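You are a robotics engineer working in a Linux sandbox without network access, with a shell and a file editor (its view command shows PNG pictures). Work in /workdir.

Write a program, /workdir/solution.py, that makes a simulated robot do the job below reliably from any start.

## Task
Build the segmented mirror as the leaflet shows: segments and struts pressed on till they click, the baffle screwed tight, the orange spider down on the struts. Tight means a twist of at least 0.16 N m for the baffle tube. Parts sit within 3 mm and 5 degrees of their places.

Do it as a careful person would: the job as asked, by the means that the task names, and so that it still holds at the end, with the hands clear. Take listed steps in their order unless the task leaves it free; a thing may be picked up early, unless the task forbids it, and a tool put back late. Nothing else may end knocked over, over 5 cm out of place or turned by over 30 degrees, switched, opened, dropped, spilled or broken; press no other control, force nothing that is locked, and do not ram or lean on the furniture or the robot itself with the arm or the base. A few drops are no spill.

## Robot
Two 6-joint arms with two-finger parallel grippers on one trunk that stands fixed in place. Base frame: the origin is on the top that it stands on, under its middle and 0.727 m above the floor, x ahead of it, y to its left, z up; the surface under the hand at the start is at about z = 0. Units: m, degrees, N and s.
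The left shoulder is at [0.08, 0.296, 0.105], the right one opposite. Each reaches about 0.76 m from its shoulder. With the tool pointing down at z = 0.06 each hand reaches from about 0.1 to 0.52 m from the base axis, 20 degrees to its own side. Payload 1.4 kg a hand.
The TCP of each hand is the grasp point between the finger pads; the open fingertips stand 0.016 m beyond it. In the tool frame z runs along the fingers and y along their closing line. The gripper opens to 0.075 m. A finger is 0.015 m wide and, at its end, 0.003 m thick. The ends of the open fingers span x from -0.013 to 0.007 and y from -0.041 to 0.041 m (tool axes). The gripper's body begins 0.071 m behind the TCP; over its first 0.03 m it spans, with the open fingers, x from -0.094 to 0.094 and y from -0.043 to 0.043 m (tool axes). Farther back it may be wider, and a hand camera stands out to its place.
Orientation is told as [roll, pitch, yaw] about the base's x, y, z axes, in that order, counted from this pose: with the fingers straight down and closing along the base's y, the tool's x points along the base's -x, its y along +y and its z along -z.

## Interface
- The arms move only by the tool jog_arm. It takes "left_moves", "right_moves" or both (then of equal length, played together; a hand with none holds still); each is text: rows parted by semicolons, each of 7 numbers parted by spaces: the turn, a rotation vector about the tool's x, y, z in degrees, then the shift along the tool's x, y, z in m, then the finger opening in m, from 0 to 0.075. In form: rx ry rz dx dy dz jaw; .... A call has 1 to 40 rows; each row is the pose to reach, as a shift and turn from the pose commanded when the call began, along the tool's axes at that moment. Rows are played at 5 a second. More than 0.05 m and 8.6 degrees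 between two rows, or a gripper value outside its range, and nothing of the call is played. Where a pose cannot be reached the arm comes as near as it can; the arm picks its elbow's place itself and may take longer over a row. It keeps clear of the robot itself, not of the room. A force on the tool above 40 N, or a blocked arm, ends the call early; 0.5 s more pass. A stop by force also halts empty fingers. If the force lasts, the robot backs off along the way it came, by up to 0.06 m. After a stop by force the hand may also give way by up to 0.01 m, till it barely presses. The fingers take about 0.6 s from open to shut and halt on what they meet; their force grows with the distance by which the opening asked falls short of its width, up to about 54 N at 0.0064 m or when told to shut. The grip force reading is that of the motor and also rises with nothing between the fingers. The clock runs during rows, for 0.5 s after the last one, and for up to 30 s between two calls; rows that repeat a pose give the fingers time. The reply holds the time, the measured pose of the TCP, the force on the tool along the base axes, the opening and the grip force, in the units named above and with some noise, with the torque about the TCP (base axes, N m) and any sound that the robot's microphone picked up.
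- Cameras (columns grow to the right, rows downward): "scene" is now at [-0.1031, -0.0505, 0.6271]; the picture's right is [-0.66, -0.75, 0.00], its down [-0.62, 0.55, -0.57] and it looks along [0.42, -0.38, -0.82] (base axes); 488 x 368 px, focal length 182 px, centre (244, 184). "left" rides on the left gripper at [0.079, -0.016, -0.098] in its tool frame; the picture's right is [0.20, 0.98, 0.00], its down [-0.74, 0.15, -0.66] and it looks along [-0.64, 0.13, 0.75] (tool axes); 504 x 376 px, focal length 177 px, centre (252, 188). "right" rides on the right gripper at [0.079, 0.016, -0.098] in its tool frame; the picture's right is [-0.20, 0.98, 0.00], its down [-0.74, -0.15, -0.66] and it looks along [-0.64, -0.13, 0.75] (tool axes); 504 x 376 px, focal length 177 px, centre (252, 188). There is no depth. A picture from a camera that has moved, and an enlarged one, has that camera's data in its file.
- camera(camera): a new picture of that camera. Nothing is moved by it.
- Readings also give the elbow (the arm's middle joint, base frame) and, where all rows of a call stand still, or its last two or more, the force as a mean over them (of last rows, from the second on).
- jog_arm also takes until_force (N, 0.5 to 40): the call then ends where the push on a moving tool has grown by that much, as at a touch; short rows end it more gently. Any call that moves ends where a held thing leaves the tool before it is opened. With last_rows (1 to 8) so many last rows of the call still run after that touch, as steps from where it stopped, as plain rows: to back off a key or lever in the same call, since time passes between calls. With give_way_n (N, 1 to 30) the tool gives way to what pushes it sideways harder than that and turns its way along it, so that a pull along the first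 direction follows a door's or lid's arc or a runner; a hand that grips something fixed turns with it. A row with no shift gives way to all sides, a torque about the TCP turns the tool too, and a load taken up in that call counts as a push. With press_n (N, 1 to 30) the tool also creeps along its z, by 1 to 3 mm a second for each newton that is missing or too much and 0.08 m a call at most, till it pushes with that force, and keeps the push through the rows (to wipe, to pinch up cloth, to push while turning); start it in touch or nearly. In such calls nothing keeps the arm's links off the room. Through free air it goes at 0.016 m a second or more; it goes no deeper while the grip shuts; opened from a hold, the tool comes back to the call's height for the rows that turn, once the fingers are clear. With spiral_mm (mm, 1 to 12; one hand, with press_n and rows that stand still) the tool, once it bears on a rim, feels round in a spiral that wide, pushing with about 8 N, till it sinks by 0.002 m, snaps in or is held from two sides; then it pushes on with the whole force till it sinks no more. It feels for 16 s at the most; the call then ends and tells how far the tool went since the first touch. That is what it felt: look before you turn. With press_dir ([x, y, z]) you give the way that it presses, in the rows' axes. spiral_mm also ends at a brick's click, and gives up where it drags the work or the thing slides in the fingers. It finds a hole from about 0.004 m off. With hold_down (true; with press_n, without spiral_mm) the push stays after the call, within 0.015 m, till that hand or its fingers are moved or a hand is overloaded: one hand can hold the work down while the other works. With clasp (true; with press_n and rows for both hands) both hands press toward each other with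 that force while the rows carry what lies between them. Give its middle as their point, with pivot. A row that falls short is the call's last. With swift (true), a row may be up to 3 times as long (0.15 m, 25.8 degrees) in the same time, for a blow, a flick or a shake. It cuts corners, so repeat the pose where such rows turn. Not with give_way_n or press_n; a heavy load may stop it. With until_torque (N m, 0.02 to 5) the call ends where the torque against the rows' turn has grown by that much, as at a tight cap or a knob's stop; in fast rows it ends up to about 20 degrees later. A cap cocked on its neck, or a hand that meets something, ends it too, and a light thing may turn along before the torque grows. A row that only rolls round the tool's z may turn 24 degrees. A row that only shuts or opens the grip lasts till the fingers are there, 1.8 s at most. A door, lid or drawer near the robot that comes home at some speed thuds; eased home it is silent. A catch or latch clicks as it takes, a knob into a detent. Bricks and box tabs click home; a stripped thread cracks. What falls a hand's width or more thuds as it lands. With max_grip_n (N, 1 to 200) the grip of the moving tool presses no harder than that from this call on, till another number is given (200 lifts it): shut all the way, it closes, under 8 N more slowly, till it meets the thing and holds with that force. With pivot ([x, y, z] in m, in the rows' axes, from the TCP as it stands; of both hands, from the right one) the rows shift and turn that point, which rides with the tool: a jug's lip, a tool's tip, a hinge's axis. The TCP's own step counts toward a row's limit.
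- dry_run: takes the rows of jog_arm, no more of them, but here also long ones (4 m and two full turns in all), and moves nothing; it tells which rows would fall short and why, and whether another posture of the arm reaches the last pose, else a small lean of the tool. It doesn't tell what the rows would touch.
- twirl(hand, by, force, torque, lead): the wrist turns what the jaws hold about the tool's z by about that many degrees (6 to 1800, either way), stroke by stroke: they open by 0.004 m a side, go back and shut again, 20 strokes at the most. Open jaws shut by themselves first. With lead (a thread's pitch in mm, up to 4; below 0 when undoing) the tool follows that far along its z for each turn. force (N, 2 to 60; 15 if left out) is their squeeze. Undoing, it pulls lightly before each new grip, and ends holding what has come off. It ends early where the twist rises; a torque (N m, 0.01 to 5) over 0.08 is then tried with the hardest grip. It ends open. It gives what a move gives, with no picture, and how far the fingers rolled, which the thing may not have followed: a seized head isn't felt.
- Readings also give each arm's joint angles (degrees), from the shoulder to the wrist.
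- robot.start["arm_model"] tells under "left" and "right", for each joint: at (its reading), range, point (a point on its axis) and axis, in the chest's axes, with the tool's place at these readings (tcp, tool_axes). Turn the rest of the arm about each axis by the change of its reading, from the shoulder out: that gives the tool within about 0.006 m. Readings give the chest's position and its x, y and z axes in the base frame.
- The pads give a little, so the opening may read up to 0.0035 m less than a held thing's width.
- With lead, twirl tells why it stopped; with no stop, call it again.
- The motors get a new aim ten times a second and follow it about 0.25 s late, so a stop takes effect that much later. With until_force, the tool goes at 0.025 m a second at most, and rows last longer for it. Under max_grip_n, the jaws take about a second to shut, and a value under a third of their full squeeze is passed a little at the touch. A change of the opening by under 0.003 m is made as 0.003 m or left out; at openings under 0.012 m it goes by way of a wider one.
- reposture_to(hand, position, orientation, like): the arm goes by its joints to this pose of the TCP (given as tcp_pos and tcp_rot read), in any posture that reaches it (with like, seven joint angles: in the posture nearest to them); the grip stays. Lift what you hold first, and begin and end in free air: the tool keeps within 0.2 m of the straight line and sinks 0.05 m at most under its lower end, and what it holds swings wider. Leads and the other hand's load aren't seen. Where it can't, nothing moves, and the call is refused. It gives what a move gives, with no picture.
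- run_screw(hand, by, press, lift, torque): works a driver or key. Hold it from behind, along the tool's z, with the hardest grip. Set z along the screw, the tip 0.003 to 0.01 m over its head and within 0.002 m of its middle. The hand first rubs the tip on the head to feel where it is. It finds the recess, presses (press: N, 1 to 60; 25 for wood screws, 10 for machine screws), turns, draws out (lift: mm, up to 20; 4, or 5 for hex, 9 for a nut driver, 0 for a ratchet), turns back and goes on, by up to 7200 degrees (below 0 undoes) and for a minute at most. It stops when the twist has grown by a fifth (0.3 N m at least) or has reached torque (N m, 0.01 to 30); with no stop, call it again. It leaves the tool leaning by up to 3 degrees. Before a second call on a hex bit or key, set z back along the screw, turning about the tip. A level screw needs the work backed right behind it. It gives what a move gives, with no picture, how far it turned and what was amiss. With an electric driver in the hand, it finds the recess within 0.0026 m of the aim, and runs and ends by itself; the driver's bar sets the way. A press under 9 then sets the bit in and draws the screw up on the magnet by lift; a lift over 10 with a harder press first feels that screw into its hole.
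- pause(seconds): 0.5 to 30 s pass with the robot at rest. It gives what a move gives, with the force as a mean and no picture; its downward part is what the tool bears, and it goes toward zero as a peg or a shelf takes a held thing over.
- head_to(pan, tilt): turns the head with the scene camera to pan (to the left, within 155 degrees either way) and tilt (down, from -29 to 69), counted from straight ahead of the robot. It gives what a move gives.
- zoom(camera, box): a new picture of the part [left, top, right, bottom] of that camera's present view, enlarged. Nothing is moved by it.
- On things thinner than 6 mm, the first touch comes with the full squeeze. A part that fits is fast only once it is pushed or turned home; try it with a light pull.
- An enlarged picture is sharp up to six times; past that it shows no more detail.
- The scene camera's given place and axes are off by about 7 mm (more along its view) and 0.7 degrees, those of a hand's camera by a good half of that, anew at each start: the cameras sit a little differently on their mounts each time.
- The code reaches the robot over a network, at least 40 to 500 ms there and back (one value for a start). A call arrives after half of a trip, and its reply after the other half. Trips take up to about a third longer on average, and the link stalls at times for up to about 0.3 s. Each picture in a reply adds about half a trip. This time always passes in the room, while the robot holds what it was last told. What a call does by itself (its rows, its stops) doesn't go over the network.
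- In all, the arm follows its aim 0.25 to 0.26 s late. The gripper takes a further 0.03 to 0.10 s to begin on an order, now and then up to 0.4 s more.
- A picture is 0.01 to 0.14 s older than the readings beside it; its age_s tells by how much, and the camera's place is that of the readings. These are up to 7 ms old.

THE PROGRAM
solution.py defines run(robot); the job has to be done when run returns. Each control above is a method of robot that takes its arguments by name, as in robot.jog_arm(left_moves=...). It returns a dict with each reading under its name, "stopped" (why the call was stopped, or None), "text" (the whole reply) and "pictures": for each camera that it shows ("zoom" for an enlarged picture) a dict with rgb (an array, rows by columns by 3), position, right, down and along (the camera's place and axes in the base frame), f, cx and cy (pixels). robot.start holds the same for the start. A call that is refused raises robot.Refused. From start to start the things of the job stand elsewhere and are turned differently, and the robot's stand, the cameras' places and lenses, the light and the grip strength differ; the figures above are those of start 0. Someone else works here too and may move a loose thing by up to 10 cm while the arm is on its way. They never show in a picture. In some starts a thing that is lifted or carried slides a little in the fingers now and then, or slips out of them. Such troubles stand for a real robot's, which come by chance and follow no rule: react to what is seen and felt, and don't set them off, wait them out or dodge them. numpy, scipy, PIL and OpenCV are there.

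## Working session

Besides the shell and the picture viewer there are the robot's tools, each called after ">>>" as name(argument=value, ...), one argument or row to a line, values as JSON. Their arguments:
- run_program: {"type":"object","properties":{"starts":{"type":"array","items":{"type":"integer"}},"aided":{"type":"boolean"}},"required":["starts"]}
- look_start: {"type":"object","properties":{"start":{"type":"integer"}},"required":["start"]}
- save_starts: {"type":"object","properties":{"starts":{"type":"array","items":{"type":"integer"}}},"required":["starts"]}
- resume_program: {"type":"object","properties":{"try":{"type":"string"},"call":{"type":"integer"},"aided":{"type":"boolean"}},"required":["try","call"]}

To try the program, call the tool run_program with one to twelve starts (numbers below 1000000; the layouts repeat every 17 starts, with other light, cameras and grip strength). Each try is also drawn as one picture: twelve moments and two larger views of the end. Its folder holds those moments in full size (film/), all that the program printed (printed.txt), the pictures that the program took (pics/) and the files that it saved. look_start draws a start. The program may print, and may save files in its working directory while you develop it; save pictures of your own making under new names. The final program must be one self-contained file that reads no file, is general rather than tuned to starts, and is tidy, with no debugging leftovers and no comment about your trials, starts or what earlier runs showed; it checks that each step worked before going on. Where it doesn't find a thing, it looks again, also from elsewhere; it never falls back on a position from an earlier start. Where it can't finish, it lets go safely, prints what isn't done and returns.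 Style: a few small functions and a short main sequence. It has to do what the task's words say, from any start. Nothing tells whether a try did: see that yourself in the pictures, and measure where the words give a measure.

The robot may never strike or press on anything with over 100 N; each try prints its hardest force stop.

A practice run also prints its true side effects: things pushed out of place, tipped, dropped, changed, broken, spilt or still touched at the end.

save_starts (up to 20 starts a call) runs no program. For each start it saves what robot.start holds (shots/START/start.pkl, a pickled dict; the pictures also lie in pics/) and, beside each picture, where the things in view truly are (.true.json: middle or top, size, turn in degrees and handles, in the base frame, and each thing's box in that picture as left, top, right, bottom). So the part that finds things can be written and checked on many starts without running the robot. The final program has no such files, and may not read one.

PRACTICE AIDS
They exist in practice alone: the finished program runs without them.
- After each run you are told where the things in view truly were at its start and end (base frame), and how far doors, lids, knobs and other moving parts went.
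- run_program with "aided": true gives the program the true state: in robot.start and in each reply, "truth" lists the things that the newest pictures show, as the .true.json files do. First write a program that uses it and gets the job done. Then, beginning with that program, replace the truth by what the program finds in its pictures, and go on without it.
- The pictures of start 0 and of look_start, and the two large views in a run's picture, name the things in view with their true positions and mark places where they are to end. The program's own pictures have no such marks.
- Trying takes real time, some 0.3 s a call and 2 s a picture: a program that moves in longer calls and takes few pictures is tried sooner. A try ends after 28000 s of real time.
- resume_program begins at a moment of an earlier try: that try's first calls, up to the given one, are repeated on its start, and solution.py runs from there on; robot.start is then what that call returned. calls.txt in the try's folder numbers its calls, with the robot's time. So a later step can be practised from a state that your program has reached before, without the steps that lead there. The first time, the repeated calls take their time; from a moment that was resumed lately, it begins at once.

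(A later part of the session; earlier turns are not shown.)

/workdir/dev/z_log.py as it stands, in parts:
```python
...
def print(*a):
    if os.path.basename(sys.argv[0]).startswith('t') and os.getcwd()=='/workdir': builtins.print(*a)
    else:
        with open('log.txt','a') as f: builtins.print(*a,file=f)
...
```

```bash
cd /workdir && cat dev/f_find.py dev/z_log.py
```

```text
from e_plan import *  #dev


# ---------------------------------------------------------------- finding things

def pinpoint(view, guess, solids, twist=8, depth=0.004):
    """Fit a thing that stands upright, starting from a rough guess."""
    T = slide(view, turned(guess, *range(-twist, twist + 1, 2)), solids, grid(0.02, 0.0025)).pose
    T = fit([view], T, solids, (0.01, 0.01, depth, 0.005, 0.005, 0.1), 0.005).pose
    return fit([view], T, solids, (0.003, 0.003, depth / 2, 0.005, 0.005, 0.05), 0.002)


def likeness(view, T, solids):
    """How well a thing's colours match at a pose; little, if most of it cannot be seen there."""
    shown = len(outline(view, T, solids)[0])
    whole = len(outline(view.unhidden(), T, solids)[0])
    return slide(view, [T], solids, grid(0, 1), 0.002).share * min(1, shown / max(0.6 * whole, 12))


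def search(look, kind, centre, radius, wanted=1, allowed=lambda T: True):
    """Up to so many things of a kind round a centre: spotted in a whole picture, proved in a close one."""
    whole, found = look(), []
    places = spots(whole, kind.colour, kind.height, kind.size, centre, radius)
    guesses = [upright(place + UP * PLATE_TOP * (kind is BACKPLATE)) for place in places]
    yaws = np.arange(0, 360 / kind.turns, kind.yaw_step)
    rough = [slide(whole, turned(T, *yaws), kind.solids, grid(0.8 * kind.size, 0.004), 0.004)
             for T in list(filter(allowed, guesses))[:wanted + 11]]
    for match in sorted(rough, key=lambda m: -m.share)[:wanted + 2]:
        T = match.pose
        if match.share > 0.2 and len(found) < wanted and allowed(T) and all(apart(T, F) > 0.04 for F in found):
            view = look(box_round(T, kind.solids, 0.03))
            best = max((pinpoint(view, guess, kind.solids, 8 * (kind.turns < 24), 0.008)
                        for guess in turned(T, 0, 60)[:1 + (kind is BACKPLATE)]), key=strength)
            print("   ", kind.name, round(match.share, 2), fmt(best.pose), round(best.share, 2), best.count, round(likeness(view, best.pose, kind.solids), 2))  #dbg
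            if best.share + likeness(view, best.pose, kind.solids) > 1.1:
                found.append(best.pose)
    return found


def find_leaflet(views, plate):
    """The backplate's pose with its x axis toward the leaflet, and the leaflet's pose."""
    options = []
    for frame, across, view in itertools.product(turned(plate, 0, 120, 240), np.arange(-0.16, 0.17, 0.08), views):
        guesses = turned(frame @ pose((0.225, across, -PLATE_TOP)), *range(-102, -77, 4))
        options.append((slide(view, guesses, PAGE, grid(0.048, 0.008), 0.008), frame))
    match, frame = max(options, key=lambda option: strength(option[0]))
    print("    leaflet", fmt(inv(frame) @ match.pose), match.share, match.count, sorted(round(strength(o[0])) for o in options)[-6:])  #dbg
    if match.share < 0.25:
        raise Trouble("the leaflet was not found")
    return frame, fit(views, match.pose, PAGE, (0.01, 0.01, 0.001, 0.002, 0.002, 0.05), 0.008).pose


@dataclass(eq=False)
class Thing:
    kind: Kind
    pose: np.ndarray


class Bench:
    """What stands where, as the working arm has it, and the looking that keeps this up to date."""

    def __init__(self, robot):
        self.robot, self.arms = robot, [Arm(robot, side) for side in ("left", "right")]
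        self.scene, self.skew = robot.start["pictures"]["scene"], np.eye(4)
        self.fixed = [(np.eye(4), MAST)] + [(pose(arm.chain.base), ARM_FOOT) for arm in self.arms]
        self.arm = self.plate = self.rack = self.held = None
        self.built, self.loose, self.vacated = list(PLATE), [], []

    def bodies(self, without=()):
        """All that may hide something or be run into, but for the working arm."""
        bodies = self.fixed + [(np.eye(4), arm.solids()) for arm in self.arms if arm is not self.arm]
        bodies += [(T, solids) for T, solids in ((self.plate, self.built), (self.rack, RACK)) if T is not None]
        return [body for body in bodies + [(thing.pose, thing.kind.solids) for thing in self.loose]
                if not any(body[0] is T for T in without)]

    def obstacles(self, without=(), level=0.0):
        """The same with the bench's top, which counts as high as a strut until the rack is found."""
        top = block((-1, 1), (-1, 1), (-0.1, 0.135 if self.rack is None else level))
        return self.bodies(without) + [(np.eye(4), [top]), (self.plate.copy(), WALL)]

    def from_above(self, points=None):
        picture = photograph(self.robot, "scene", View(self.scene, self.skew @ told_camera(self.scene)), points)
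        if points is None:
            self.scene = picture
        own = [(np.eye(4), self.arm.solids())] if self.arm else []
        return View(picture, self.skew @ told_camera(picture), self.bodies() + own)

    def from_hand(self, points=None, without=()):
        return self.arm.look(points, self.bodies(without))

    def go(self, goal, load=(), room=-0.002):
        """Bring the tool to a pose by a clear way."""
        posture, ok = self.arm.reaches(goal)
        balls = np.vstack([hand_balls(self.arm.jaw, self.arm.mount[:3, 3]), *load])
        if not ok[0] or clearance(self.arm, posture, balls, self.obstacles())[0] < room:
            raise Trouble("a pose is out of reach")
        if not self.arm.follow(route(self.arm, posture[0], balls, self.obstacles())):
            raise Trouble("the arm was stopped on its way")

    def find_backplate(self):
        """Draw both arms in, find the backplate and choose the arm that stands nearest to it."""
        for arm in self.arms:
            draw_in(arm)
        pan, tilt = self.robot.start["head pan, tilt"]
        for turn in (0, 45, -45, 90, -90):
            if turn:
                self.robot.head_to(pan=float(np.clip(pan + turn, -150, 150)), tilt=55)
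            for self.plate in search(self.from_above, BACKPLATE, (0.25, 0), 0.6):
                self.skew = pose(UP * (PLATE_TOP - self.plate[2, 3]))
                self.plate = upright(apply(self.skew, self.plate[:3, 3]), yaw_of(self.plate))
                self.arm = min(self.arms, key=lambda arm: apart(pose(arm.chain.base), self.plate))
                return
        raise Trouble("the backplate was not found")

    def calibrate(self):
        """Learn the arm's errors from views of the backplate, and find the leaflet in the same views."""
        arm, first, views = self.arm, self.plate, []
        heading = bearing(self.plate[:3, 3] - arm.chain.base)
        for back, height, yaw, tilt in ((0.01, 0.16, 0, 15), (0.01, 0.085, 0, 0), (0, 0.08, 75, 0),
                                        (0, 0.08, -75, 0), (0, 0.1, 0, 28), (0.01, 0.165, 0, 15)):
            tip = self.plate[:3, 3] * (1, 1, 0) - polar(back, heading, -height)
            arm.follow(arm.reaches(grasp_pose(tip, heading + yaw * DEG, tilt * DEG))[0])
            if len(views) == 1:
                arm.find_fingers()
            views.append((arm.look(), arm.read_q))
            if len(views) > 1:
                self.sight_backplate(views[-1][0], first=not arm.sightings)
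        for view, read_q in views:
            view.camera = arm.camera(read_q)
            view.bodies = [(arm.tool_at(read_q), hand_solids(OPEN)), (self.plate, PLATE)]
        self.skew = self.plate @ inv(first @ upright((0, 0, 0), 60 * DEG * round((yaw_of(self.plate) - yaw_of(first)) / (60 * DEG)))) @ self.skew
        self.plate, leaflet = find_leaflet([view for view, _ in views[1:]], self.plate)
        self.fixed.append((leaflet, TENT))

    def sight_backplate(self, view, first):
        """Fit the backplate in a view of the hand camera and put the arm's errors right by it."""
        starts = itertools.product((0, 60), (-0.012, 0, 0.012)) if first else [(0, 0)]
        guesses = [raised(T, rise) for turn, rise in starts for T in turned(self.plate, *range(turn - 6, turn + 7, 3))]
        rough, spread = slide(view, guesses, PLATE, grid(0.036 if first else 0.021, 0.003)), [0.01] * 3 + [0.05] * 3
        seen = max((fit([view], fit([view], T, PLATE, spread, 0.006).pose, PLATE, spread, 0.002)
                    for T in turned(rough.pose, 0, 60)[:1 + first]), key=strength)
        print("    plate", fmt(seen.pose), round(rough.share, 2), round(seen.share, 2), seen.count)  #dbg
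        if seen.share > 0.7:
            self.arm.sightings.append((self.arm.read_q, inv(view.camera) @ seen.pose))
            self.plate = self.arm.calibrate(seen.pose)

    def free_for(self, T, room=0.012):
        """Whether a thing that is not yet known could stand here."""
        local = apply(inv(self.plate), T[:3, 3])
        probe = T[:3, 3] + 0.01 * UP
        taken = any(solid.gap(apply(inv(place), probe)) < room for place, solids in self.bodies() for solid in solids)
        return -0.32 < local[0] < 0.36 and norm(local[:2]) > 0.11 and not taken

    def look_for(self, kind, wanted, look, centre=None, radius=0.58):
        """Search one view for more things of a kind, and note them."""
        centre = self.plate[:2, 3] if centre is None else centre
        found = search(look, kind, centre, radius, wanted, self.free_for) if wanted > 0 else []
        for T in found:
            if kind is FULL_RACK:
                self.rack = T
                self.loose += [Thing(STRUT, T @ cup) for cup in CUPS]
            else:
                self.loose.append(Thing(kind, T))
        return len(found)

    def missing(self, kind, count):
        return int(self.rack is None) if kind is FULL_RACK else count - sum(t.kind is kind for t in self.loose)

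    def survey(self, needs):
        """Look round with both cameras, from one place after another, until these things are known."""
        heading = bearing(self.plate[:3, 3] - self.arm.chain.base)
        for swing in (None, 45, -45, 90, -90, 0):
            if swing is not None:
                way = heading + swing * DEG
                try:
                    self.go(grasp_pose(self.arm.chain.base + polar(0.18, way, 0.175), way, 20 * DEG), room=0.02)
                except Trouble:
                    continue
            for look in (self.from_above, self.from_hand):
                whole = look()
                for kind, count in needs.items():
                    whole.bodies = self.bodies() + whole.bodies
                    self.look_for(kind, self.missing(kind, count), lambda p=None: whole if p is None else look(p))
                if all(self.missing(*need) <= 0 for need in needs.items()):
                    return
import pickle, sys, time
LOG=[]; LIVE=[]
import builtins, os
def print(*a):
    if os.path.basename(sys.argv[0]).startswith('t') and os.getcwd()=='/workdir': builtins.print(*a)
    else:
        with open('log.txt','a') as f: builtins.print(*a,file=f)
def fmt(T): return f"{np.round(T[:3,3]*1e3,1)} {np.round(Rotation.from_matrix(T[:3,:3]).as_euler('xyz',degrees=True),2)}"
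np.set_printoptions(suppress=True,linewidth=200)
_note=Arm.note
def note(self,reply):
    r=_note(self,reply)
    extra=[l for l in r['text'].split('\n') if not l.startswith(('left_','right_','chest','head','clock')) and 'joints allow' not in l]
    if VERB or extra: print('   .',r['clock'],'tool',fmt(self.tool@POINTING_DOWN),'F',self.force,'w',self.width,r[self.side+'_finger_force'],extra)
    return r
Arm.note=note; VERB=True
_look=Arm.look
def look(self,*a,**k):
    v=_look(self,*a,**k); LOG.append(dict(rgb=v.rgb.astype('u1'),f=v.f,centre=v.centre,camera=v.camera,tool=self.tool,read_q=self.read_q,width=self.width,clock=self.reply['clock'],pic=None)); LIVE.append(v); return v
Arm.look=look
def save(**k): pickle.dump(dict(views=LOG,**k),open('log.pkl','wb'))
def truth(robot,name):
    return [t for t in robot.camera(camera='scene')['truth'] if t['name']==name]
def restore(robot,run,start,side='right'):
    L=pickle.load(open(f'/workdir/runs/{run}/log.pkl','rb')); S=pickle.load(open(f'/workdir/shots/{start}/start.pkl','rb'))
    class R: pass
    r=R(); r.start=S; a=Arm(r,side); a.robot=robot; a.error=L['error']; a.mount=L['mount']; a.note(robot.pause(seconds=0.5)); a.aim=a.read; a.jaw=OPEN if a.reply[side+'_finger_force']<5 else 0
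    return a,L['plate']

def truth_check(b):
    T=b.robot.camera(camera='scene').get('truth',[]); S=inv(b.skew)
    for t in b.loose:
        c=apply(S,t.pose[:3,3]); d=[(norm(np.array(u['centre'][:2])-c[:2]),u['name']) for u in T]
        print('  known',t.kind.name,fmt(t.pose),[(round(x*1e3),n) for x,n in sorted(d)[:1]])
    for u in T:
        if u['name']=='leaflet': print('  leaflet true',u['centre'],u['yaw'],'found',fmt(S@b.fixed[-1][0]))

import types, io
class _P(pickle.Pickler):
    def persistent_id(self,o):
        if o is ROBOT[0]: return ('robot',)
        if isinstance(o,Kind): return ('kind',[k for k,v in globals().items() if v is o][0])
        if isinstance(o,type) and globals().get(o.__name__) is o and o.__module__==__name__: return ('kind',o.__name__)
    def reducer_override(self,o):
        if type(o).__module__==__name__ and not isinstance(o,(type,Kind)): return (object.__new__,(type(o),),o.__dict__)
        return NotImplemented
class _U(pickle.Unpickler):
    def persistent_load(self,p): return ROBOT[0] if p[0]=='robot' else globals()[p[1]]
ROBOT=[None]; CALLS=[0]
class Counting:
    def __init__(self,r): self._r=r; self.start=r.start; self.Refused=r.Refused
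    def __getattr__(self,n):
        f=getattr(self._r,n)
        def g(**k):
            CALLS[0]+=1; return f(**k)
        return g
def checkpoint(b,name):
    with open(f'cp_{name}.pkl','wb') as f: _P(f).dump((CALLS[0],b))
    print('== checkpoint',name,'call',CALLS[0],'clock',b.arm.reply['clock'])
def resume(robot,run,name):
    ROBOT[0]=robot; CALLS[0],b=_U(open(f'/workdir/runs/{run}/cp_{name}.pkl','rb')).load(); return b

FITS=[]; _fit=fit
def fit(views,guess,solids,spread,reach=0.004):
    r=_fit(views,guess,solids,spread,reach)
    idx=[i for v in views for i in range(max(0,len(LIVE)-8),len(LIVE)) if LIVE[i].rgb is v.rgb]
    if idx: FITS.append(dict(views=idx,guess=guess,pose=r.pose,share=r.share,count=r.count,solids=[(s.corners,s.colour) for s in solids] if len(solids)<12 else len(solids),spread=spread))
    return r
def save(**k): pickle.dump(dict(views=LOG,fits=FITS,**k),open('log.pkl','wb'))
```

```bash
cd /workdir && cat dev/g_job.py; cat tmp/brief.sh; cat tmp/show.py; cat tmp/sub.py; cat dev/emu.py; ls runs
```

```text
from f_find import *  #dev


# ---------------------------------------------------------------- choosing a grip

def grips(part, tilt):
    """The tool's poses in a part's axes, one for each heading."""
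    tip = UP * (part.grip_height + 0.006 * np.sin(tilt * DEG))
    return np.array([grasp_pose(tip, heading * DEG, tilt * DEG) for heading in part.headings])


def backed(tool, distance):
    return tool @ pose(-UP * distance)


def merit(bench, part, tools, without=()):
    """How well each tool pose suits for taking or leaving a part; minus infinity where it does not."""
    arm = bench.arm
    stages = [backed(tools, share * part.standoff) for share in (0, 0.2, 0.5, 1)] + [raised(tools, part.lead + 0.025)]
    q, ok = arm.reaches(stages)
    q, ok = q.reshape(len(stages), -1, 6), ok.reshape(len(stages), -1).all(0)
    ok &= np.ptp(q, axis=0).max(1) < 60 * DEG
    room = np.full(len(tools), -np.inf)
    if ok.any():
        balls = hand_balls(part.width + 0.014, arm.mount[:3, 3])
        room[ok] = clearance(arm, q[:, ok].reshape(-1, 6), balls, bench.obstacles(without, -0.006)).reshape(len(stages), -1).min(0)
    return np.where(room > -0.001, 100 * np.minimum(room, 0.008) - 0.2 * q[0, :, 5] ** 2, -np.inf)


def choose(bench, part, place):
    """The loose part and the grip that suit best for a place, or else for bringing the part nearer."""
    things = [thing for thing in bench.loose if thing.kind is part]
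    headings = np.radians(part.headings)
    alike = abs(wrapped(headings[:, None] - headings, 2 * np.pi / part.turns)) < DEG
    options = []
    for rank, tilt in enumerate(part.tilts + (37, 45)):
        if rank >= len(part.tilts) and options and max(option[0] for option in options) > -50:
            break
        holds = grips(part, tilt)
        there = merit(bench, part, place @ holds) if rank < len(part.tilts) else np.full(len(holds), -np.inf)
        there = np.maximum(np.where(alike, there, -np.inf).max(1), -100)
        for thing in things:
            here = merit(bench, part, thing.pose @ holds, [thing.pose])
            options += [(score - 0.15 * rank, thing, hold) for score, hold in zip(here + there, holds) if score > -np.inf]
    if not options:
        raise Trouble(f"no {part.name} can be gripped")
    best = max(options, key=lambda option: option[0])  #dbg
    print("  choose", part.name, fmt(best[1].pose), "tilt", round(180 - tilt_of(best[2]) / DEG), "score", round(best[0], 2))  #dbg
    return max(options, key=lambda option: option[0])[1:]


def best_turn(bench, places):
    """Of these places, each in the turns that look alike, the best for the part as it sits in the fingers."""
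    part = bench.held.kind
    options = np.array([T @ upright((0, 0, 0), 2 * np.pi * k / part.turns) for T in places for k in range(part.turns)])
    scores = merit(bench, part, options @ inv(bench.held.pose))
    return options[scores.argmax()] if scores.max() > -np.inf else None


# ---------------------------------------------------------------- taking a part

def locate(bench, thing):
    """Put a loose thing's pose right from a close look; look round for it if it is gone."""
    racked = [t for t in bench.loose if t.kind is STRUT and any(apart(t.pose, bench.rack @ cup) < 0.005 for cup in CUPS)]
    group = [(t.pose, STICK) for t in racked] + [(bench.rack, RACK)] if thing in racked else [(thing.pose, thing.kind.solids)]
    known = thing.pose.copy()
    solids = [solid for T, pieces in group for solid in placed(inv(known) @ T, pieces)]
    view = bench.from_hand(box_round(known, thing.kind.solids, 0.03), [T for T, _ in group])
    seen = pinpoint(view, known, solids, 8 * (thing.kind.turns < 24))
    print("    locate", fmt(inv(known) @ seen.pose), round(seen.share, 2), seen.count, round(likeness(view, seen.pose, solids), 2))  #dbg
    if seen.share + likeness(view, seen.pose, solids) < 1.1:
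        bench.loose.remove(thing)
        bench.look_for(thing.kind, 1, bench.from_hand, known[:2, 3], 0.15)
        raise Trouble(f"the {thing.kind.name} was not where it had been")
    for T, _ in group:
        T[:] = upright(seen.pose[:3, 3], yaw_of(seen.pose)) @ inv(known) @ T


def gripping(bench):
    return abs(bench.arm.width + 0.001 - bench.held.kind.width) < 0.004


def check_grip(bench):
    if not gripping(bench):
        raise Trouble(f"the {bench.held.kind.name} is not in the fingers")


PADS = pose((0, 0, 0.008))


def fit_held(view, tool, held):
    """Put right how a part sits in the fingers: much as before, or slid and turned between the pads."""
    pads, solids = tool @ PADS, placed(inv(PADS) @ held.pose, held.kind.solids)
    pitched = [pads @ pose(turn=(0, pitch * DEG, 0)) for pitch in range(-30, 31, 5)]
    rough = slide(view, pitched, solids, grid(0.024, 0.002, pads[:3, [0, 2]].T), 0.0015)
    still = fit([view], pads, solids, (0.002, 0.001, 0.002, 0.02, 0.002, 0.02))
    slid = fit([view], rough.pose, solids, (0.003, 0.001, 0.003, 0.02, 0.1, 0.02))
    print("    held", *(f"{fmt(inv(pads) @ f.pose)} {f.share:.2f} {f.count} |" for f in (still, slid)), "SLID" * (strength(slid) > 1.2 * strength(still)))  #dbg
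    best = slid if strength(slid) > 1.2 * strength(still) else still
    held.pose = inv(tool) @ best.pose @ inv(PADS) @ held.pose


def pick(bench, part, place):
    """Take a part of this kind and lift it."""
    arm = bench.arm
    if bench.missing(part, 1) > 0:
        bench.survey({part: 1})
    thing, hold = choose(bench, part, place)
    arm.jaw = part.width + 0.014
    bench.go(backed(thing.pose @ hold, part.standoff))
    for distance in (part.standoff / 2, 0):
        locate(bench, thing)
        if not arm.shift(backed(thing.pose @ hold, distance)):
            raise Trouble(f"the hand was stopped on its way to the {part.name}")
        arm.settle(backed(thing.pose @ hold, distance), within=0.001)
    arm.grip(0)
    bench.loose.remove(thing)
    bench.vacated.append(thing.pose)
    bench.held = Thing(part, inv(arm.tool) @ thing.pose)
    arm.shift(raised(arm.tool, part.lead + 0.025))
    check_grip(bench)
    fit_held(bench.from_hand(box_round(arm.tool @ bench.held.pose, part.solids, 0.015)), arm.tool, bench.held)


# ---------------------------------------------------------------- putting a part on

def carry(bench, goal):
    """Bring the held part to a pose by a clear way."""
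    balls = np.array(bench.held.kind.balls)
    balls[:, :3] = apply(bench.held.pose, balls[:, :3])
    bench.go(goal @ inv(bench.held.pose), [balls])


def sight_place(bench, seat):
    """A seat's pose, from the same picture as the held part's."""
    arm, held = bench.arm, bench.held
    check_grip(bench)
    view = bench.from_hand(np.vstack([box_round(T, held.kind.solids, 0.025) for T in (bench.plate @ seat, arm.tool @ held.pose)]))
    fit_held(view, arm.tool, held)
    view.bodies = [body for body in view.bodies if body[0] is not bench.plate] + [(arm.tool @ held.pose, held.kind.solids)]
    plate = fit([view], bench.plate, bench.built, (0.003, 0.003, 0.001, 0.005, 0.005, 0.01), 0.004)
    print("      plate", fmt(inv(bench.plate) @ plate.pose), round(plate.share, 2), plate.count, "rel", fmt(inv(plate.pose @ seat) @ arm.tool @ held.pose))  #dbg
    return plate.pose @ seat


def lower(bench, place, depth=0.004, give=0.005):
    """Take the held part straight down to a depth below its place, or till it is held up; tell its height."""
    arm = bench.arm
    offset = lambda: (arm.tool @ bench.held.pose)[:3, 3] - place[:3, 3]
    slack = arm.read[2, 3] - arm.aim[2, 3]
    while offset()[2] > -depth and arm.read[2, 3] - arm.aim[2, 3] - slack < give:
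        step = np.r_[-0.6 * offset()[:2], -0.002]
        if not arm.send([pose(step) @ arm.aim]):
            break
        print("      lower", np.round(offset() * 1e3, 1), "lag", round((arm.read[2, 3] - arm.aim[2, 3] - slack) * 1e3, 1), arm.force)  #dbg
    return offset()[2]


def press(bench, place):
    """Push the held part down till it clicks."""
    arm = bench.arm
    for _ in range(12):
        if any("snap" in sound or "click" in sound for sound in arm.heard):
            return
        if arm.force[2] > 31 or not arm.send([raised(arm.aim, -0.002)]):
            break
        print("      press", np.round(((arm.tool @ bench.held.pose)[:3, 3] - place[:3, 3]) * 1e3, 1), arm.force, arm.heard)  #dbg
    raise Trouble(f"the {bench.held.kind.name} did not click")


def let_go(bench):
    """Ease the push, open the fingers and draw the hand back."""
    arm, part = bench.arm, bench.held.kind
    arm.send([arm.read] * 2)
    arm.grip(part.width + 0.01)
    bench.held = None
    arm.shift(backed(arm.tool, part.standoff))


def put_down(bench):
    """Stand the held part on a free spot where the arm can grip it as it likes."""
    arm, part = bench.arm, bench.held.kind
    spots = [upright(arm.chain.base + polar(r, a)) for r in (0.3, 0.36, 0.42) for a in np.radians(range(-150, 150, 8))]
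    spots = [T for T in spots if bench.free_for(T, 0.05 + max(s.radius + norm(s.middle[:2]) for s in part.solids))
             and min(apart(T, known) for known in bench.vacated) < 0.2]
    spots.sort(key=lambda T: apart(T, arm.tool))
    place = best_turn(bench, [T @ upright((0, 0, 0), a * DEG) for T in spots[:8] for a in range(0, 360 // part.turns, 20)])
    if place is None:
        raise Trouble(f"there is no spot to put the {part.name} down")
    carry(bench, raised(place, part.lead + 0.025))
    arm.shift(raised(place, 0.008) @ inv(bench.held.pose))
    lower(bench, place, 0.01, 0.004)
    bench.loose.append(Thing(part, arm.tool @ bench.held.pose))
    let_go(bench)


def feel_for_seat(bench, place):
    """Feel round with a part that bears on the rim of its seat; tell where that leaves the seat."""
    arm = bench.arm
    arm.send([arm.read])
    arm.send([arm.aim] * 3, press_n=8, spiral_mm=4, press_dir=[float(c) for c in -arm.aim[2, :3]])
    print("      spiral", fmt(inv(place) @ arm.tool @ bench.held.pose))  #dbg
    return pose(((arm.tool @ bench.held.pose)[:3, 3] - place[:3, 3]) * (1, 1, 0)) @ place


def put_on(bench, seat):
    """Set the held part on its seat, given in the backplate's axes, and make it fast."""
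    arm, held, part = bench.arm, bench.held, bench.held.kind
    carry(bench, raised(bench.plate @ seat, part.lead + 0.025))
    for height in (part.lead + 0.012, part.lead + 0.004):
        goal = raised(sight_place(bench, seat), height) @ inv(held.pose)
        arm.shift(goal)
        arm.settle(goal, held.pose[:3, 3], 0.0007)
    place = sight_place(bench, seat)
    place = pose(OFFSET) @ place  #dbg
    arm.heard.clear()
    if lower(bench, place) > part.lead / 2:
        place = feel_for_seat(bench, place)
        if lower(bench, place) > part.lead / 2:
            raise Trouble(f"the {part.name} does not find its seat")
    if part is BAFFLE:
        screw(bench, place)
    elif part is not SPIDER:
        press(bench, place)
    let_go(bench)


def screw(bench, place):
    """Turn the baffle down its thread, stroke by stroke, until it is tight."""
    arm, tip = bench.arm, place[:3, 3] + BAFFLE.grip_height * UP
    headings = yaw_of(arm.tool @ POINTING_DOWN) + np.radians(np.arange(180, -181, -10))
    tools = np.array([grasp_pose(tip, heading) for heading in headings])
    stretches = ndimage.label(merit(bench, BAFFLE, tools) > -0.3)[0]
    tools = tools[stretches == stretches[18]]
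    postures, total = arm.reaches(tools)[0], 0
    while total < 6 * 360:
        arm.send([arm.read])
        arm.grip(BAFFLE.width + 0.013)
        now = np.abs(postures - arm.q).max(1).argmin()
        arm.follow(postures[now::-1])
        arm.grip(0, max_grip_n=30)
        check_grip(bench)
        whole = arm.follow(postures, until_torque=0.4)
        total += (arm.q - postures[0])[5] / DEG
        print("      stroke", round(total), whole, arm.reply[arm.side + "_ft_torque"], arm.force, fmt(inv(place) @ arm.tool))  #dbg
        if not whole:
            arm.send([arm.aim @ pose(turn=(0, 0, 3 * DEG))] * 3)
            print("      proof", arm.reply[arm.side + "_ft_torque"])  #dbg
            if arm.reply[arm.side + "_ft_torque"][2] > 0.33:
                arm.grip(0, max_grip_n=200)
                return
    raise Trouble("the baffle does not get tight")


def recover(bench):
    """After a mishap, come clear, and look for a part that has left the fingers."""
    arm, held = bench.arm, bench.held
    arm.send([arm.read])
    if held and gripping(bench):
        arm.shift(raised(arm.tool, max(0, 0.06 + held.kind.lead - (arm.tool @ held.pose)[2, 3]) % 0.08))
    elif held:
        lost, bench.held = arm.tool @ held.pose, None
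        print("      LOST at", fmt(lost), [t for t in bench.robot.camera(camera="scene").get("truth", []) if held.kind.name in t["name"]])  #dbg
        arm.shift(backed(arm.tool, 0.03))
        arm.grip(held.kind.width + 0.014)
        bench.look_for(held.kind, 1, bench.from_hand, lost[:2, 3], 0.15)


def mount(bench, part, seat):
    """Fetch a part and put it on, trying again after each mishap."""
    for _ in range(6):
        try:
            if not bench.held:
                pick(bench, part, bench.plate @ seat)
            place = best_turn(bench, [bench.plate @ seat])
            if place is None:
                put_down(bench)
                continue
            put_on(bench, inv(bench.plate) @ place)
            bench.built += placed(inv(bench.plate) @ place, part.solids)
            return
        except Trouble as trouble:
            print(f"{trouble}; trying again")
            recover(bench)
    raise Trouble(f"the {part.name} could not be put on")


STEPS = ([(SEGMENT, peg) for peg in PEGS] + [(BAFFLE, pose(UP * 0.002))] + [(STRUT, socket) for socket in SOCKETS]
         + [(SPIDER, pose(UP * 0.1155))])
OFFSET = (0, 0, 0)  #dbg
# usage: brief.sh runprefix : the notable lines of each log
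for d in /workdir/runs/$1_start*; do echo "=== $(basename $d) last: $(grep checkpoint $d/log.txt | tail -1)"; grep -E "trying again|FAILED|SLID|LOST|spiral|stopped|reach" $d/log.txt | grep -v "torque grew" | cut -c1-${2:-200} | uniq | head -${3:-10}; head -c 1500 $d/printed.txt | tail -12; done
import sys; sys.path.insert(0,'/workdir/dev')
from dbg import *
# usage: show.py run cols scale idx...
L=pickle.load(open(f'/workdir/runs/{sys.argv[1]}/log.pkl','rb'))
if len(sys.argv)==2:
    for i,v in enumerate(L['views']): print(i,v['clock'],round(v['f']),v['width'],fmt(v['tool']))
else:
    sc=float(sys.argv[3]); sheet([cv2.resize(L['views'][int(i)]['rgb'],None,fx=sc,fy=sc,interpolation=cv2.INTER_AREA if sc<1 else cv2.INTER_CUBIC) for i in sys.argv[4:]],'/workdir/tmp/a.png',int(sys.argv[2]))
def sub(p,*pairs):
    p='/workdir/dev/'+p; s=open(p).read()
    for a,b in pairs:
        assert s.count(a)>=1,(p,a)
        s=s.replace(a,b)
    open(p,'w').write(s)
def between(p,a,b,new):
    p='/workdir/dev/'+p; s=open(p).read(); i=s.index(a); j=s.index(b,i+1) if b else len(s)
    open(p,'w').write(s[:i]+new+s[j:])
from tr import *
def survey(i):
    D=pickle.load(open(f'/workdir/runs/{"010" if i<9 else "011"}_start{i}/survey.pkl','rb')); P=D['P']; W=P[0]; k=2.9
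    h,w=W['rgb'].shape[:2]; M=np.zeros((int(h*k),int(w*k),3),'u1'); f=W['f']*k; cx,cy=W['cx']*k,W['cy']*k
    for p in P[1:]:
        s=f/p['f']; A=np.array([[s,0,cx-.5-s*(p['cx']-.5)],[0,s,cy-.5-s*(p['cy']-.5)]])
        im=cv2.warpAffine(np.asarray(p['rgb'],'u1'),A,M.shape[1::-1],flags=cv2.INTER_CUBIC,borderMode=cv2.BORDER_REPLICATE); m=cv2.warpAffine(np.ones(p['rgb'].shape[:2],'u1'),A,M.shape[1::-1],flags=cv2.INTER_NEAREST)>0; M[m]=im[m]
    C=told_camera(W); whole=View(W,C); big=View(dict(rgb=M,f=f,cx=cx,cy=cy),C)
    T={(t['name'],tuple(t['centre'])):t for t in truths(i)+D['truth']}
    return (lambda pts=None: whole if pts is None else big),list(T.values()),D
002_start1
003_start1
004_start1
005_start1
006_start1
007_start1
008_start1
009_start1
010_start0
010_start1
010_start2
010_start3
010_start4
010_start5
010_start6
010_start7
010_start8
011_start10
011_start11
011_start12
011_start13
011_start14
011_start15
011_start16
011_start9
012_start1
012_start10
012_start13
012_start4
012_start5
013_start1
014_start1
015_start1
016_start1
017_start1
018_start1
019_start0
019_start13
019_start2
019_start3
019_start5
019_start6
```

```bash
cd /workdir && sh tmp/brief.sh 019; ls runs/019_start13 runs/019_start13/pics | head -40; cat runs/019_start13/log.txt | cut -c1-220 | head -150
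```

```text
=== 019_start0 last: == checkpoint 5 call 247 clock 316.9
   . 271.0 tool [ 392.7 -167.8  127.9] [-10.44 -11.99  76.93] F [0.2 0.1 0. ] w 0.0 37.3 ['stopped in row 5 (right hand): the held thing left the tool; the commanded pose is now the measured one']
the arm was stopped on its way; trying again
      LOST at [ 396.4 -165.4  109.7] [  2.5  -10.33 -15.21] [{'name': 'mirror segment', 'centre': [-0.014, -0.18, 0.008], 'size': [0.05, 0.058, 0.016], 'yaw': 178.0, 'tilt': 0, 'foot_top_z': [0.0, 0.0
no mirror segment can be gripped; trying again
FAILED the mirror segment could not be put on
=== 019_start13 last: == checkpoint 0 call 52 clock 72.4
no mirror segment can be gripped; trying again
FAILED the mirror segment could not be put on
=== 019_start2 last: == checkpoint 11 call 509 clock 662.0
    held [-0.2 -0.1  0.6] [ 0.34 -0.01  0.25] 0.82 68 | [-0.2 -0.1  0.6] [ 0.18 -1.05  0.14] 0.90 75 | SLID
=== 019_start3 last: == checkpoint 4 call 192 clock 303.2
the mirror segment was not where it had been; trying again
no mirror segment can be gripped; trying again
FAILED the mirror segment could not be put on
=== 019_start5 last: == checkpoint 5 call 199 clock 264.1
   . 271.3 tool [125.6 172.6  76.1] [   0.1    -9.67 -109.04] F [1.6 0.1 2.2] w 0.0643 0.1 ["left hand out of reach, approached as far as the arm can: row 3 (row 3: the arm would meet the robot's body
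the hand was stopped on its way to the mirror segment; trying again
   . 275.1 tool [124.8 173.8  76.7] [  -0.09   -9.88 -108.75] F [0.4 0.5 1. ] w 0.0643 0.0 ["left hand out of reach, approached as far as the arm can: row 2 (row 2: the arm would meet the robot's body
the hand was stopped on its way to the mirror segment; trying again
   . 279.0 tool [124.5 173.8  76.9] [  -0.19   -9.88 -108.75] F [ 0.1  2.7 -1.2] w 0.0643 0.0 ["left hand out of reach, approached as far as the arm can: row 2 (row 2: the arm would meet the robot's b
the hand was stopped on its way to the mirror segment; trying again
   . 282.9 tool [122.7 174.3  76.8] [   0.09  -10.3  -108.56] F [0.9 0.5 2.1] w 0.0643 0.0 ["left hand out of reach, approached as far as the arm can: row 2 (row 2: the arm would meet the robot's body
the hand was stopped on its way to the mirror segment; trying again
   . 286.8 tool [125.6 173.   76.8] [   0.1   -10.29 -107.96] F [-0.7 -0.2  2.1] w 0.0643 0.0 ["left hand out of reach, approached as far as the arm can: row 2 (row 2: the arm would meet the robot's b
the hand was stopped on its way to the mirror segment; trying again
=== 019_start6 last: == checkpoint 4 call 187 clock 276.9
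   . 286.3 tool [ 221.7 -248.1   37.2] [ 0.06 -9.78 38.75] F [ 1.3 -0.9  2.6] w 0.0644 0.1 ["right hand out of reach, approached as far as the arm can: row 3 (row 3: the arm would meet the robot's bod
the hand was stopped on its way to the mirror segment; trying again
   . 294.9 tool [ 222.6 -248.5   33.5] [ 0.17 -9.98 38.55] F [ 0.1 -0.9  2.2] w 0.0644 0.0 ["right hand out of reach, approached as far as the arm can: row 4 (row 4: the arm would meet the robot's bod
the hand was stopped on its way to the mirror segment; trying again
   . 302.4 tool [ 222.7 -248.4   34.8] [ 0.17 -9.98 38.75] F [-0.2 -0.4  1.6] w 0.0644 0.1 ["right hand out of reach, approached as far as the arm can: row 4 (row 4: the arm would meet the robot's bod
the hand was stopped on its way to the mirror segment; trying again
   . 315.6 tool [ 223.4 -247.5   31.5] [ -0.24 -10.09  38.55] F [ 0.  -0.1  1.7] w 0.0644 0.1 ["right hand out of reach, approached as far as the arm can: row 4 (row 4: the arm would meet the robot's 
the hand was stopped on its way to the mirror segment; trying again
   . 323.3 tool [ 224.2 -246.5   26.3] [ 0.25 -9.87 38.35] F [-3.6 -0.7 -1.2] w 0.0644 0.2 ["right hand out of reach, approached as far as the arm can: row 5 (row 5: the arm would meet the robot's bod
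the hand was stopped on its way to the mirror segment; trying again
runs/019_start13:
calls.txt
cp_0.pkl
film
film.png
log.pkl
log.txt
pics
printed.txt
solution.py

runs/019_start13/pics:
000_left.json
000_left.png
000_right.json
000_right.png
000_scene.json
000_scene.png
004_scene.json
004_scene.png
005_zoom.json
005_zoom.png
008_right.json
008_right.png
010_zoom.json
010_zoom.png
011_right.json
011_right.png
014_right.json
014_right.png
017_right.json
017_right.png
019_right.json
019_right.png
022_right.json
022_right.png
023_scene.json
023_scene.png
024_zoom.json
024_zoom.png
    backplate 0.91 [ 302.6 -308.5   30. ] [ -0.77   0.78 104.88] 0.9 293 0.98
    fingers [-1.1 -2.5 -1.3] [0. 0. 0.] 0.936312045561577 0.816793893129771
    plate [ 293.2 -313.4   29.2] [  3.27   0.59 101.68] 0.85 0.95 345
    plate [ 306.6 -309.8   29.7] [  0.02   0.34 101.98] 0.95 0.95 347
    plate [ 307.9 -309.9   28.5] [  0.24   0.13 104.24] 0.95 0.94 345
    plate [ 308.7 -308.5   29.3] [ -0.1   -0.25 105.08] 0.98 0.98 331
    plate [ 307.7 -309.1   28.5] [  0.04   0.06 105.65] 0.99 0.93 298
    leaflet [231.3 142.2 -29. ] [  0.   0. -90.] 0.6638816968707052 62.40487950584629 [21, 21, 23, 28, 41, 41]
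errors [-0.   -0.31 -0.12 -2.62 -1.68 -3.65 -0.   -0.01  0.03  0.09 -0.   -0.  ] [ 0.2  0.  -0.1  0.8 -0.3 -1.1]
    strut rack 0.62 [ 198.7 -162.1    5.1] [ -0.31  -0.24 135.7 ] 0.54 134 0.39
    strut rack 0.49 [ 467.5 -355.2   -0.5] [ -0.01  -0.   171.32] 0.07 4 0.06
    strut rack 0.45 [127.5 -93.4   9. ] [  0.25  -0.16 135.58] 0.46 116 0.37
    mirror segment 0.96 [ 451.3 -325.2    8.2] [-0.1  -0.18  8.62] 0.72 36 0.98
    mirror segment 0.94 [ 412.2 -143.8    3. ] [-0.02 -0.33 -7.65] 0.89 77 0.98
    mirror segment 0.94 [ 581.  -279.9    6.6] [-0.27 -0.06 46.31] 0.78 60 0.98
    mirror segment 0.48 [134.1 128.    2.6] [-0.04  0.    9.03] 0.21 25 0.32
    mirror segment 0.32 [ 47.4 132.1 -13. ] [ 0.09  0.06 14.9 ] 0.22 27 0.28
    mirror segment 0.32 [137.4 184.3  12.3] [-0.07 -0.05 16.03] 0.2 25 0.23
    mirror segment 0.32 [169.   70.5   0.9] [ 0.06  0.04 -6.18] 0.12 13 0.2
    mirror segment 0.26 [ 858.5 -429.5    1.2] [  0.02   0.02 -13.21] 0.18 12 0.12
    baffle tube 0.99 [ 256.8 -132.8   -8. ] [-0.19 -0.16  0.61] 1.0 87 0.98
    spider 0.89 [119.1 126.6  -4.1] [-0.86 -0.07 64.09] 0.88 256 0.99
    mirror segment 0.91 [ 516.5 -449.7   -0.1] [ 0.08  0.15 31.4 ] 0.84 74 0.98
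    mirror segment 0.88 [ 676.2 -440.3   -1. ] [ 0.02  0.09 12.67] 0.86 85 0.99
    mirror segment 0.84 [ 351.5 -442.9    0.6] [-0.31 -0.08  8.83] 0.96 93 0.84
    strut rack 0.49 [127.3 -92.5   6.4] [ -0.41  -0.04 135.66] 0.47 118 0.38
    strut rack 0.45 [ 673.4 -235.4    1.3] [ -0.52  -0.07 158.16] 0.11 18 0.16
    strut rack 0.35 [ 188.2 -279.7    2.3] [-0.04  0.06 40.24] 0.1 16 0.06
    strut rack 0.43 [133.3 -95.2   2.4] [ -0.05  -0.04 135.45] 0.51 223 0.42
    strut rack 0.24 [ 440.7 -392.     0.7] [ 0.13 -0.18 44.6 ] 0.1 22 0.08
    strut rack 0.21 [ 496.1 -277.6   10. ] [-0.61  0.61  8.35] 0.14 30 0.12
    strut rack 0.65 [ 198.  -161.6    5.5] [ -0.34  -0.51 135.71] 0.54 135 0.4
    strut rack 0.45 [127.5 -92.6   5.6] [ -0.39  -0.12 135.73] 0.47 116 0.35
    strut rack 0.24 [-158.8 -189.4   -0.7] [-0.08 -0.   45.54] 0.3 97 0.28
    strut rack 0.32 [ 727.7 -284.3   -4.2] [ -0.2    0.11 178.51] 0.09 19 0.09
  known mirror segment [ 451.3 -325.2    8.2] [-0.1  -0.18  8.62] [(5, 'mirror segment')]
  known mirror segment [ 412.2 -143.8    3. ] [-0.02 -0.33 -7.65] [(5, 'mirror segment')]
  known mirror segment [ 581.  -279.9    6.6] [-0.27 -0.06 46.31] [(5, 'mirror segment')]
  known baffle tube [ 256.8 -132.8   -8. ] [-0.19 -0.16  0.61] [(10, 'baffle tube')]
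  known spider [119.1 126.6  -4.1] [-0.86 -0.07 64.09] [(24, 'secondary mirror spider')]
  known mirror segment [ 516.5 -449.7   -0.1] [ 0.08  0.15 31.4 ] [(5, 'mirror segment')]
  known mirror segment [ 676.2 -440.3   -1. ] [ 0.02  0.09 12.67] [(6, 'mirror segment')]
  known mirror segment [ 351.5 -442.9    0.6] [-0.31 -0.08  8.83] [(6, 'mirror segment')]
  leaflet true [0.229, -0.562, 0.133] 134.0 found [ 236.2 -567.     3.4] [ -0.01  -0.24 133.79]
== checkpoint 0 call 52 clock 72.4
no mirror segment can be gripped; trying again
no mirror segment can be gripped; trying again
no mirror segment can be gripped; trying again
no mirror segment can be gripped; trying again
no mirror segment can be gripped; trying again
no mirror segment can be gripped; trying again
FAILED the mirror segment could not be put on
```

```bash
cd /workdir && python3 - <<'E'
import json,glob
for f in sorted(glob.glob('runs/019_start13/pics/*.json'))[:40]:
    d=json.load(open(f)); print(f.split('/')[-1], {k:d[k] for k in d if k in('f','cx','cy')})
E
cat shots/13/pics/000_scene.true.json | head -c 2500; cat dev/tr.py; cat dev/dbg.py
```

```text
000_left.json {'f': 177.0, 'cx': 252.0, 'cy': 188.0}
000_right.json {'f': 177.0, 'cx': 252.0, 'cy': 188.0}
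000_scene.json {'f': 194.6, 'cx': 244.0, 'cy': 184.0}
004_scene.json {'f': 194.6, 'cx': 244.0, 'cy': 184.0}
005_zoom.json {'f': 759.9, 'cx': 124.9, 'cy': 340.2}
008_right.json {'f': 177.0, 'cx': 252.0, 'cy': 188.0}
010_zoom.json {'f': 478.8, 'cx': 257.4, 'cy': 227.2}
011_right.json {'f': 177.0, 'cx': 252.0, 'cy': 188.0}
014_right.json {'f': 177.0, 'cx': 252.0, 'cy': 188.0}
017_right.json {'f': 177.0, 'cx': 252.0, 'cy': 188.0}
019_right.json {'f': 177.0, 'cx': 252.0, 'cy': 188.0}
022_right.json {'f': 177.0, 'cx': 252.0, 'cy': 188.0}
023_scene.json {'f': 194.6, 'cx': 244.0, 'cy': 184.0}
024_zoom.json {'f': 746.1, 'cx': 238.2, 'cy': 249.2}
025_zoom.json {'f': 863.0, 'cx': 128.7, 'cy': 532.0}
026_zoom.json {'f': 714.2, 'cx': 293.5, 'cy': 154.6}
027_zoom.json {'f': 1155.3, 'cx': 134.2, 'cy': 575.7}
029_zoom.json {'f': 1155.3, 'cx': 377.5, 'cy': 463.0}
030_zoom.json {'f': 1158.4, 'cx': 273.8, 'cy': 680.9}
031_zoom.json {'f': 1172.7, 'cx': 680.8, 'cy': -84.1}
032_zoom.json {'f': 1172.7, 'cx': 662.7, 'cy': -246.8}
033_zoom.json {'f': 1158.4, 'cx': 815.3, 'cy': -98.7}
034_zoom.json {'f': 1155.3, 'cx': 609.0, 'cy': 23.7}
035_zoom.json {'f': 1172.7, 'cx': 235.0, 'cy': 934.1}
036_zoom.json {'f': 1158.4, 'cx': 315.4, 'cy': 282.2}
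037_zoom.json {'f': 814.0, 'cx': 612.0, 'cy': -20.9}
039_right.json {'f': 177.0, 'cx': 252.0, 'cy': 188.0}
040_zoom.json {'f': 1025.4, 'cx': 498.2, 'cy': 211.2}
041_zoom.json {'f': 1062.0, 'cx': 366.0, 'cy': 44.0}
042_zoom.json {'f': 611.0, 'cx': 555.8, 'cy': 402.0}
045_scene.json {'f': 194.6, 'cx': 244.0, 'cy': 184.0}
046_zoom.json {'f': 714.2, 'cx': 289.9, 'cy': 151.0}
047_zoom.json {'f': 955.1, 'cx': 359.3, 'cy': 716.4}
048_zoom.json {'f': 804.8, 'cx': 62.1, 'cy': 260.5}
049_right.json {'f': 177.0, 'cx': 252.0, 'cy': 188.0}
050_zoom.json {'f': 310.8, 'cx': 61.5, 'cy': 330.1}
052_zoom.json {'f': 306.6, 'cx': 436.5, 'cy': 275.5}
053_zoom.json {'f': 489.3, 'cx': 675.0, 'cy': 190.8}
055_scene.json {'f': 194.6, 'cx': 244.0, 'cy': 184.0}
056_zoom.json {'f': 746.1, 'cx': 238.2, 'cy': 249.2}
{"time_s": 0.0, "things": [{"name": "secondary mirror spider", "centre": [0.125, 0.107, 0.014], "size": [0.173, 0.153, 0.028], "yaw": -146.0, "tilt": 0, "foot_top_z": [0.0, 0.028], "box": [140, 207, 194, 264]}, {"name": "mirror segment", "centre": [0.664, -0.446, 0.008], "size": [0.05, 0.058, 0.016], "yaw": 132.0, "tilt": 0, "foot_top_z": [0.0, 0.016]}, {"name": "mirror segment", "centre": [0.404, -0.147, 0.008], "size": [0.05, 0.058, 0.016], "yaw": 112.0, "tilt": 0, "foot_top_z": [0.0, 0.016], "box": [215, 131, 230, 145]}, {"name": "mirror segment", "centre": [0.445, -0.331, 0.008], "size": [0.05, 0.058, 0.016], "yaw": -172.0, "tilt": 0, "foot_top_z": [0.0, 0.016], "box": [254, 111, 267, 123]}, {"name": "mirror segment", "centre": [0.505, -0.454, 0.008], "size": [0.05, 0.058, 0.016], "yaw": 151.0, "tilt": 0, "foot_top_z": [0.0, 0.016], "box": [273, 95, 287, 106]}, {"name": "mirror segment", "centre": [0.572, -0.285, 0.008], "size": [0.05, 0.058, 0.016], "yaw": 106.0, "tilt": 0, "foot_top_z":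 [0.0, 0.016], "box": [233, 95, 246, 106]}, {"name": "mirror segment", "centre": [0.34, -0.446, 0.008], "size": [0.05, 0.058, 0.016], "yaw": 128.0, "tilt": 0, "foot_top_z": [0.0, 0.016], "box": [290, 122, 296, 133]}, {"name": "baffle tube", "centre": [0.244, -0.133, 0.028], "size": [0.034, 0.034, 0.056], "yaw": 146.0, "tilt": 0, "foot_top_z": [0.0, 0.056], "box": [228, 160, 239, 177]}, {"name": "carbon strut", "centre": [0.194, -0.166, 0.069], "size": [0.012, 0.012, 0.128], "yaw": 135.0, "tilt": 0, "foot_top_z": [0.005, 0.133], "box": [246, 160, 250, 179]}, {"name": "carbon strut", "centre": [0.159, -0.131, 0.069], "size": [0.012, 0.012, 0.128], "yaw": 135.0, "tilt": 0, "foot_top_z": [0.005, 0.133], "box": [240, 173, 244, 191]}, {"name": "carbon strut", "centre": [0.124, -0.095, 0.069], "size": [0.012, 0.012, 0.128], "yaw": 135.0, "tilt": 0, "foot_top_z": [0.005, 0.133], "box": [233, 188, 238, 204]}, {"name": "leaflet", "centre": [0.229, -0.562, 0.133], "size": [0.42, 0.193, 0.265], "yaw": 134.0, "tilt": 0, "foot_top_z": [0.0, 0.265], "box": [319, 43, 402, 193]}]}from dbg import *
from b_parts import *
def truths(i):
    T={}
    for f in glob.glob(f'/workdir/shots/{i}/pics/*.true.json'):
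        d=json.load(open(f)); d=d if isinstance(d,list) else d.get('things',d)
        for t in d: T[(t['name'],tuple(t['centre']))]=t
    return list(T.values())
import json, pickle, glob
from c_vision import *
def loadpic(fn,camera=None):
    p=json.load(open(fn.replace('.png','.json'))); p['rgb']=cv2.imread(fn)[...,::-1].copy(); return View(p,told_camera(p) if camera is None else camera)
def draw(v,bodies,sc=2,crop=None,all=False):
    im=cv2.resize(v.rgb.astype('u1'),None,fx=sc,fy=sc,interpolation=cv2.INTER_CUBIC)
    for k,(T,S) in enumerate(bodies):
        P=np.vstack([silhouette(v,T,s,4)[0] for s in S]) if all else outline(v,T,S)[0]
        for u in v.pixels(apply(T,P)):
            if np.all(np.abs(u)<3000): cv2.circle(im,tuple(np.round(((u+.5)*sc-.5)*16).astype(int)),14,[(255,0,0),(0,255,0),(255,0,255),(0,255,255)][k%4],-1,cv2.LINE_AA,4)
    return im
def sheet(ims,fn='tmp/a.png',cols=2):
    h=max(i.shape[0] for i in ims); w=max(i.shape[1] for i in ims); rows=(len(ims)+cols-1)//cols
    W=np.zeros((h*rows,w*cols,3),'u1')
    for k,i in enumerate(ims): W[k//cols*h:k//cols*h+i.shape[0],k%cols*w:k%cols*w+i.shape[1]]=i
    cv2.imwrite(fn,W[...,::-1])
def fmt(T): return f"{np.round(T[:3,3]*1e3,1)} {np.round(Rotation.from_matrix(T[:3,:3]).as_euler('xyz',degrees=True),2)}"
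```

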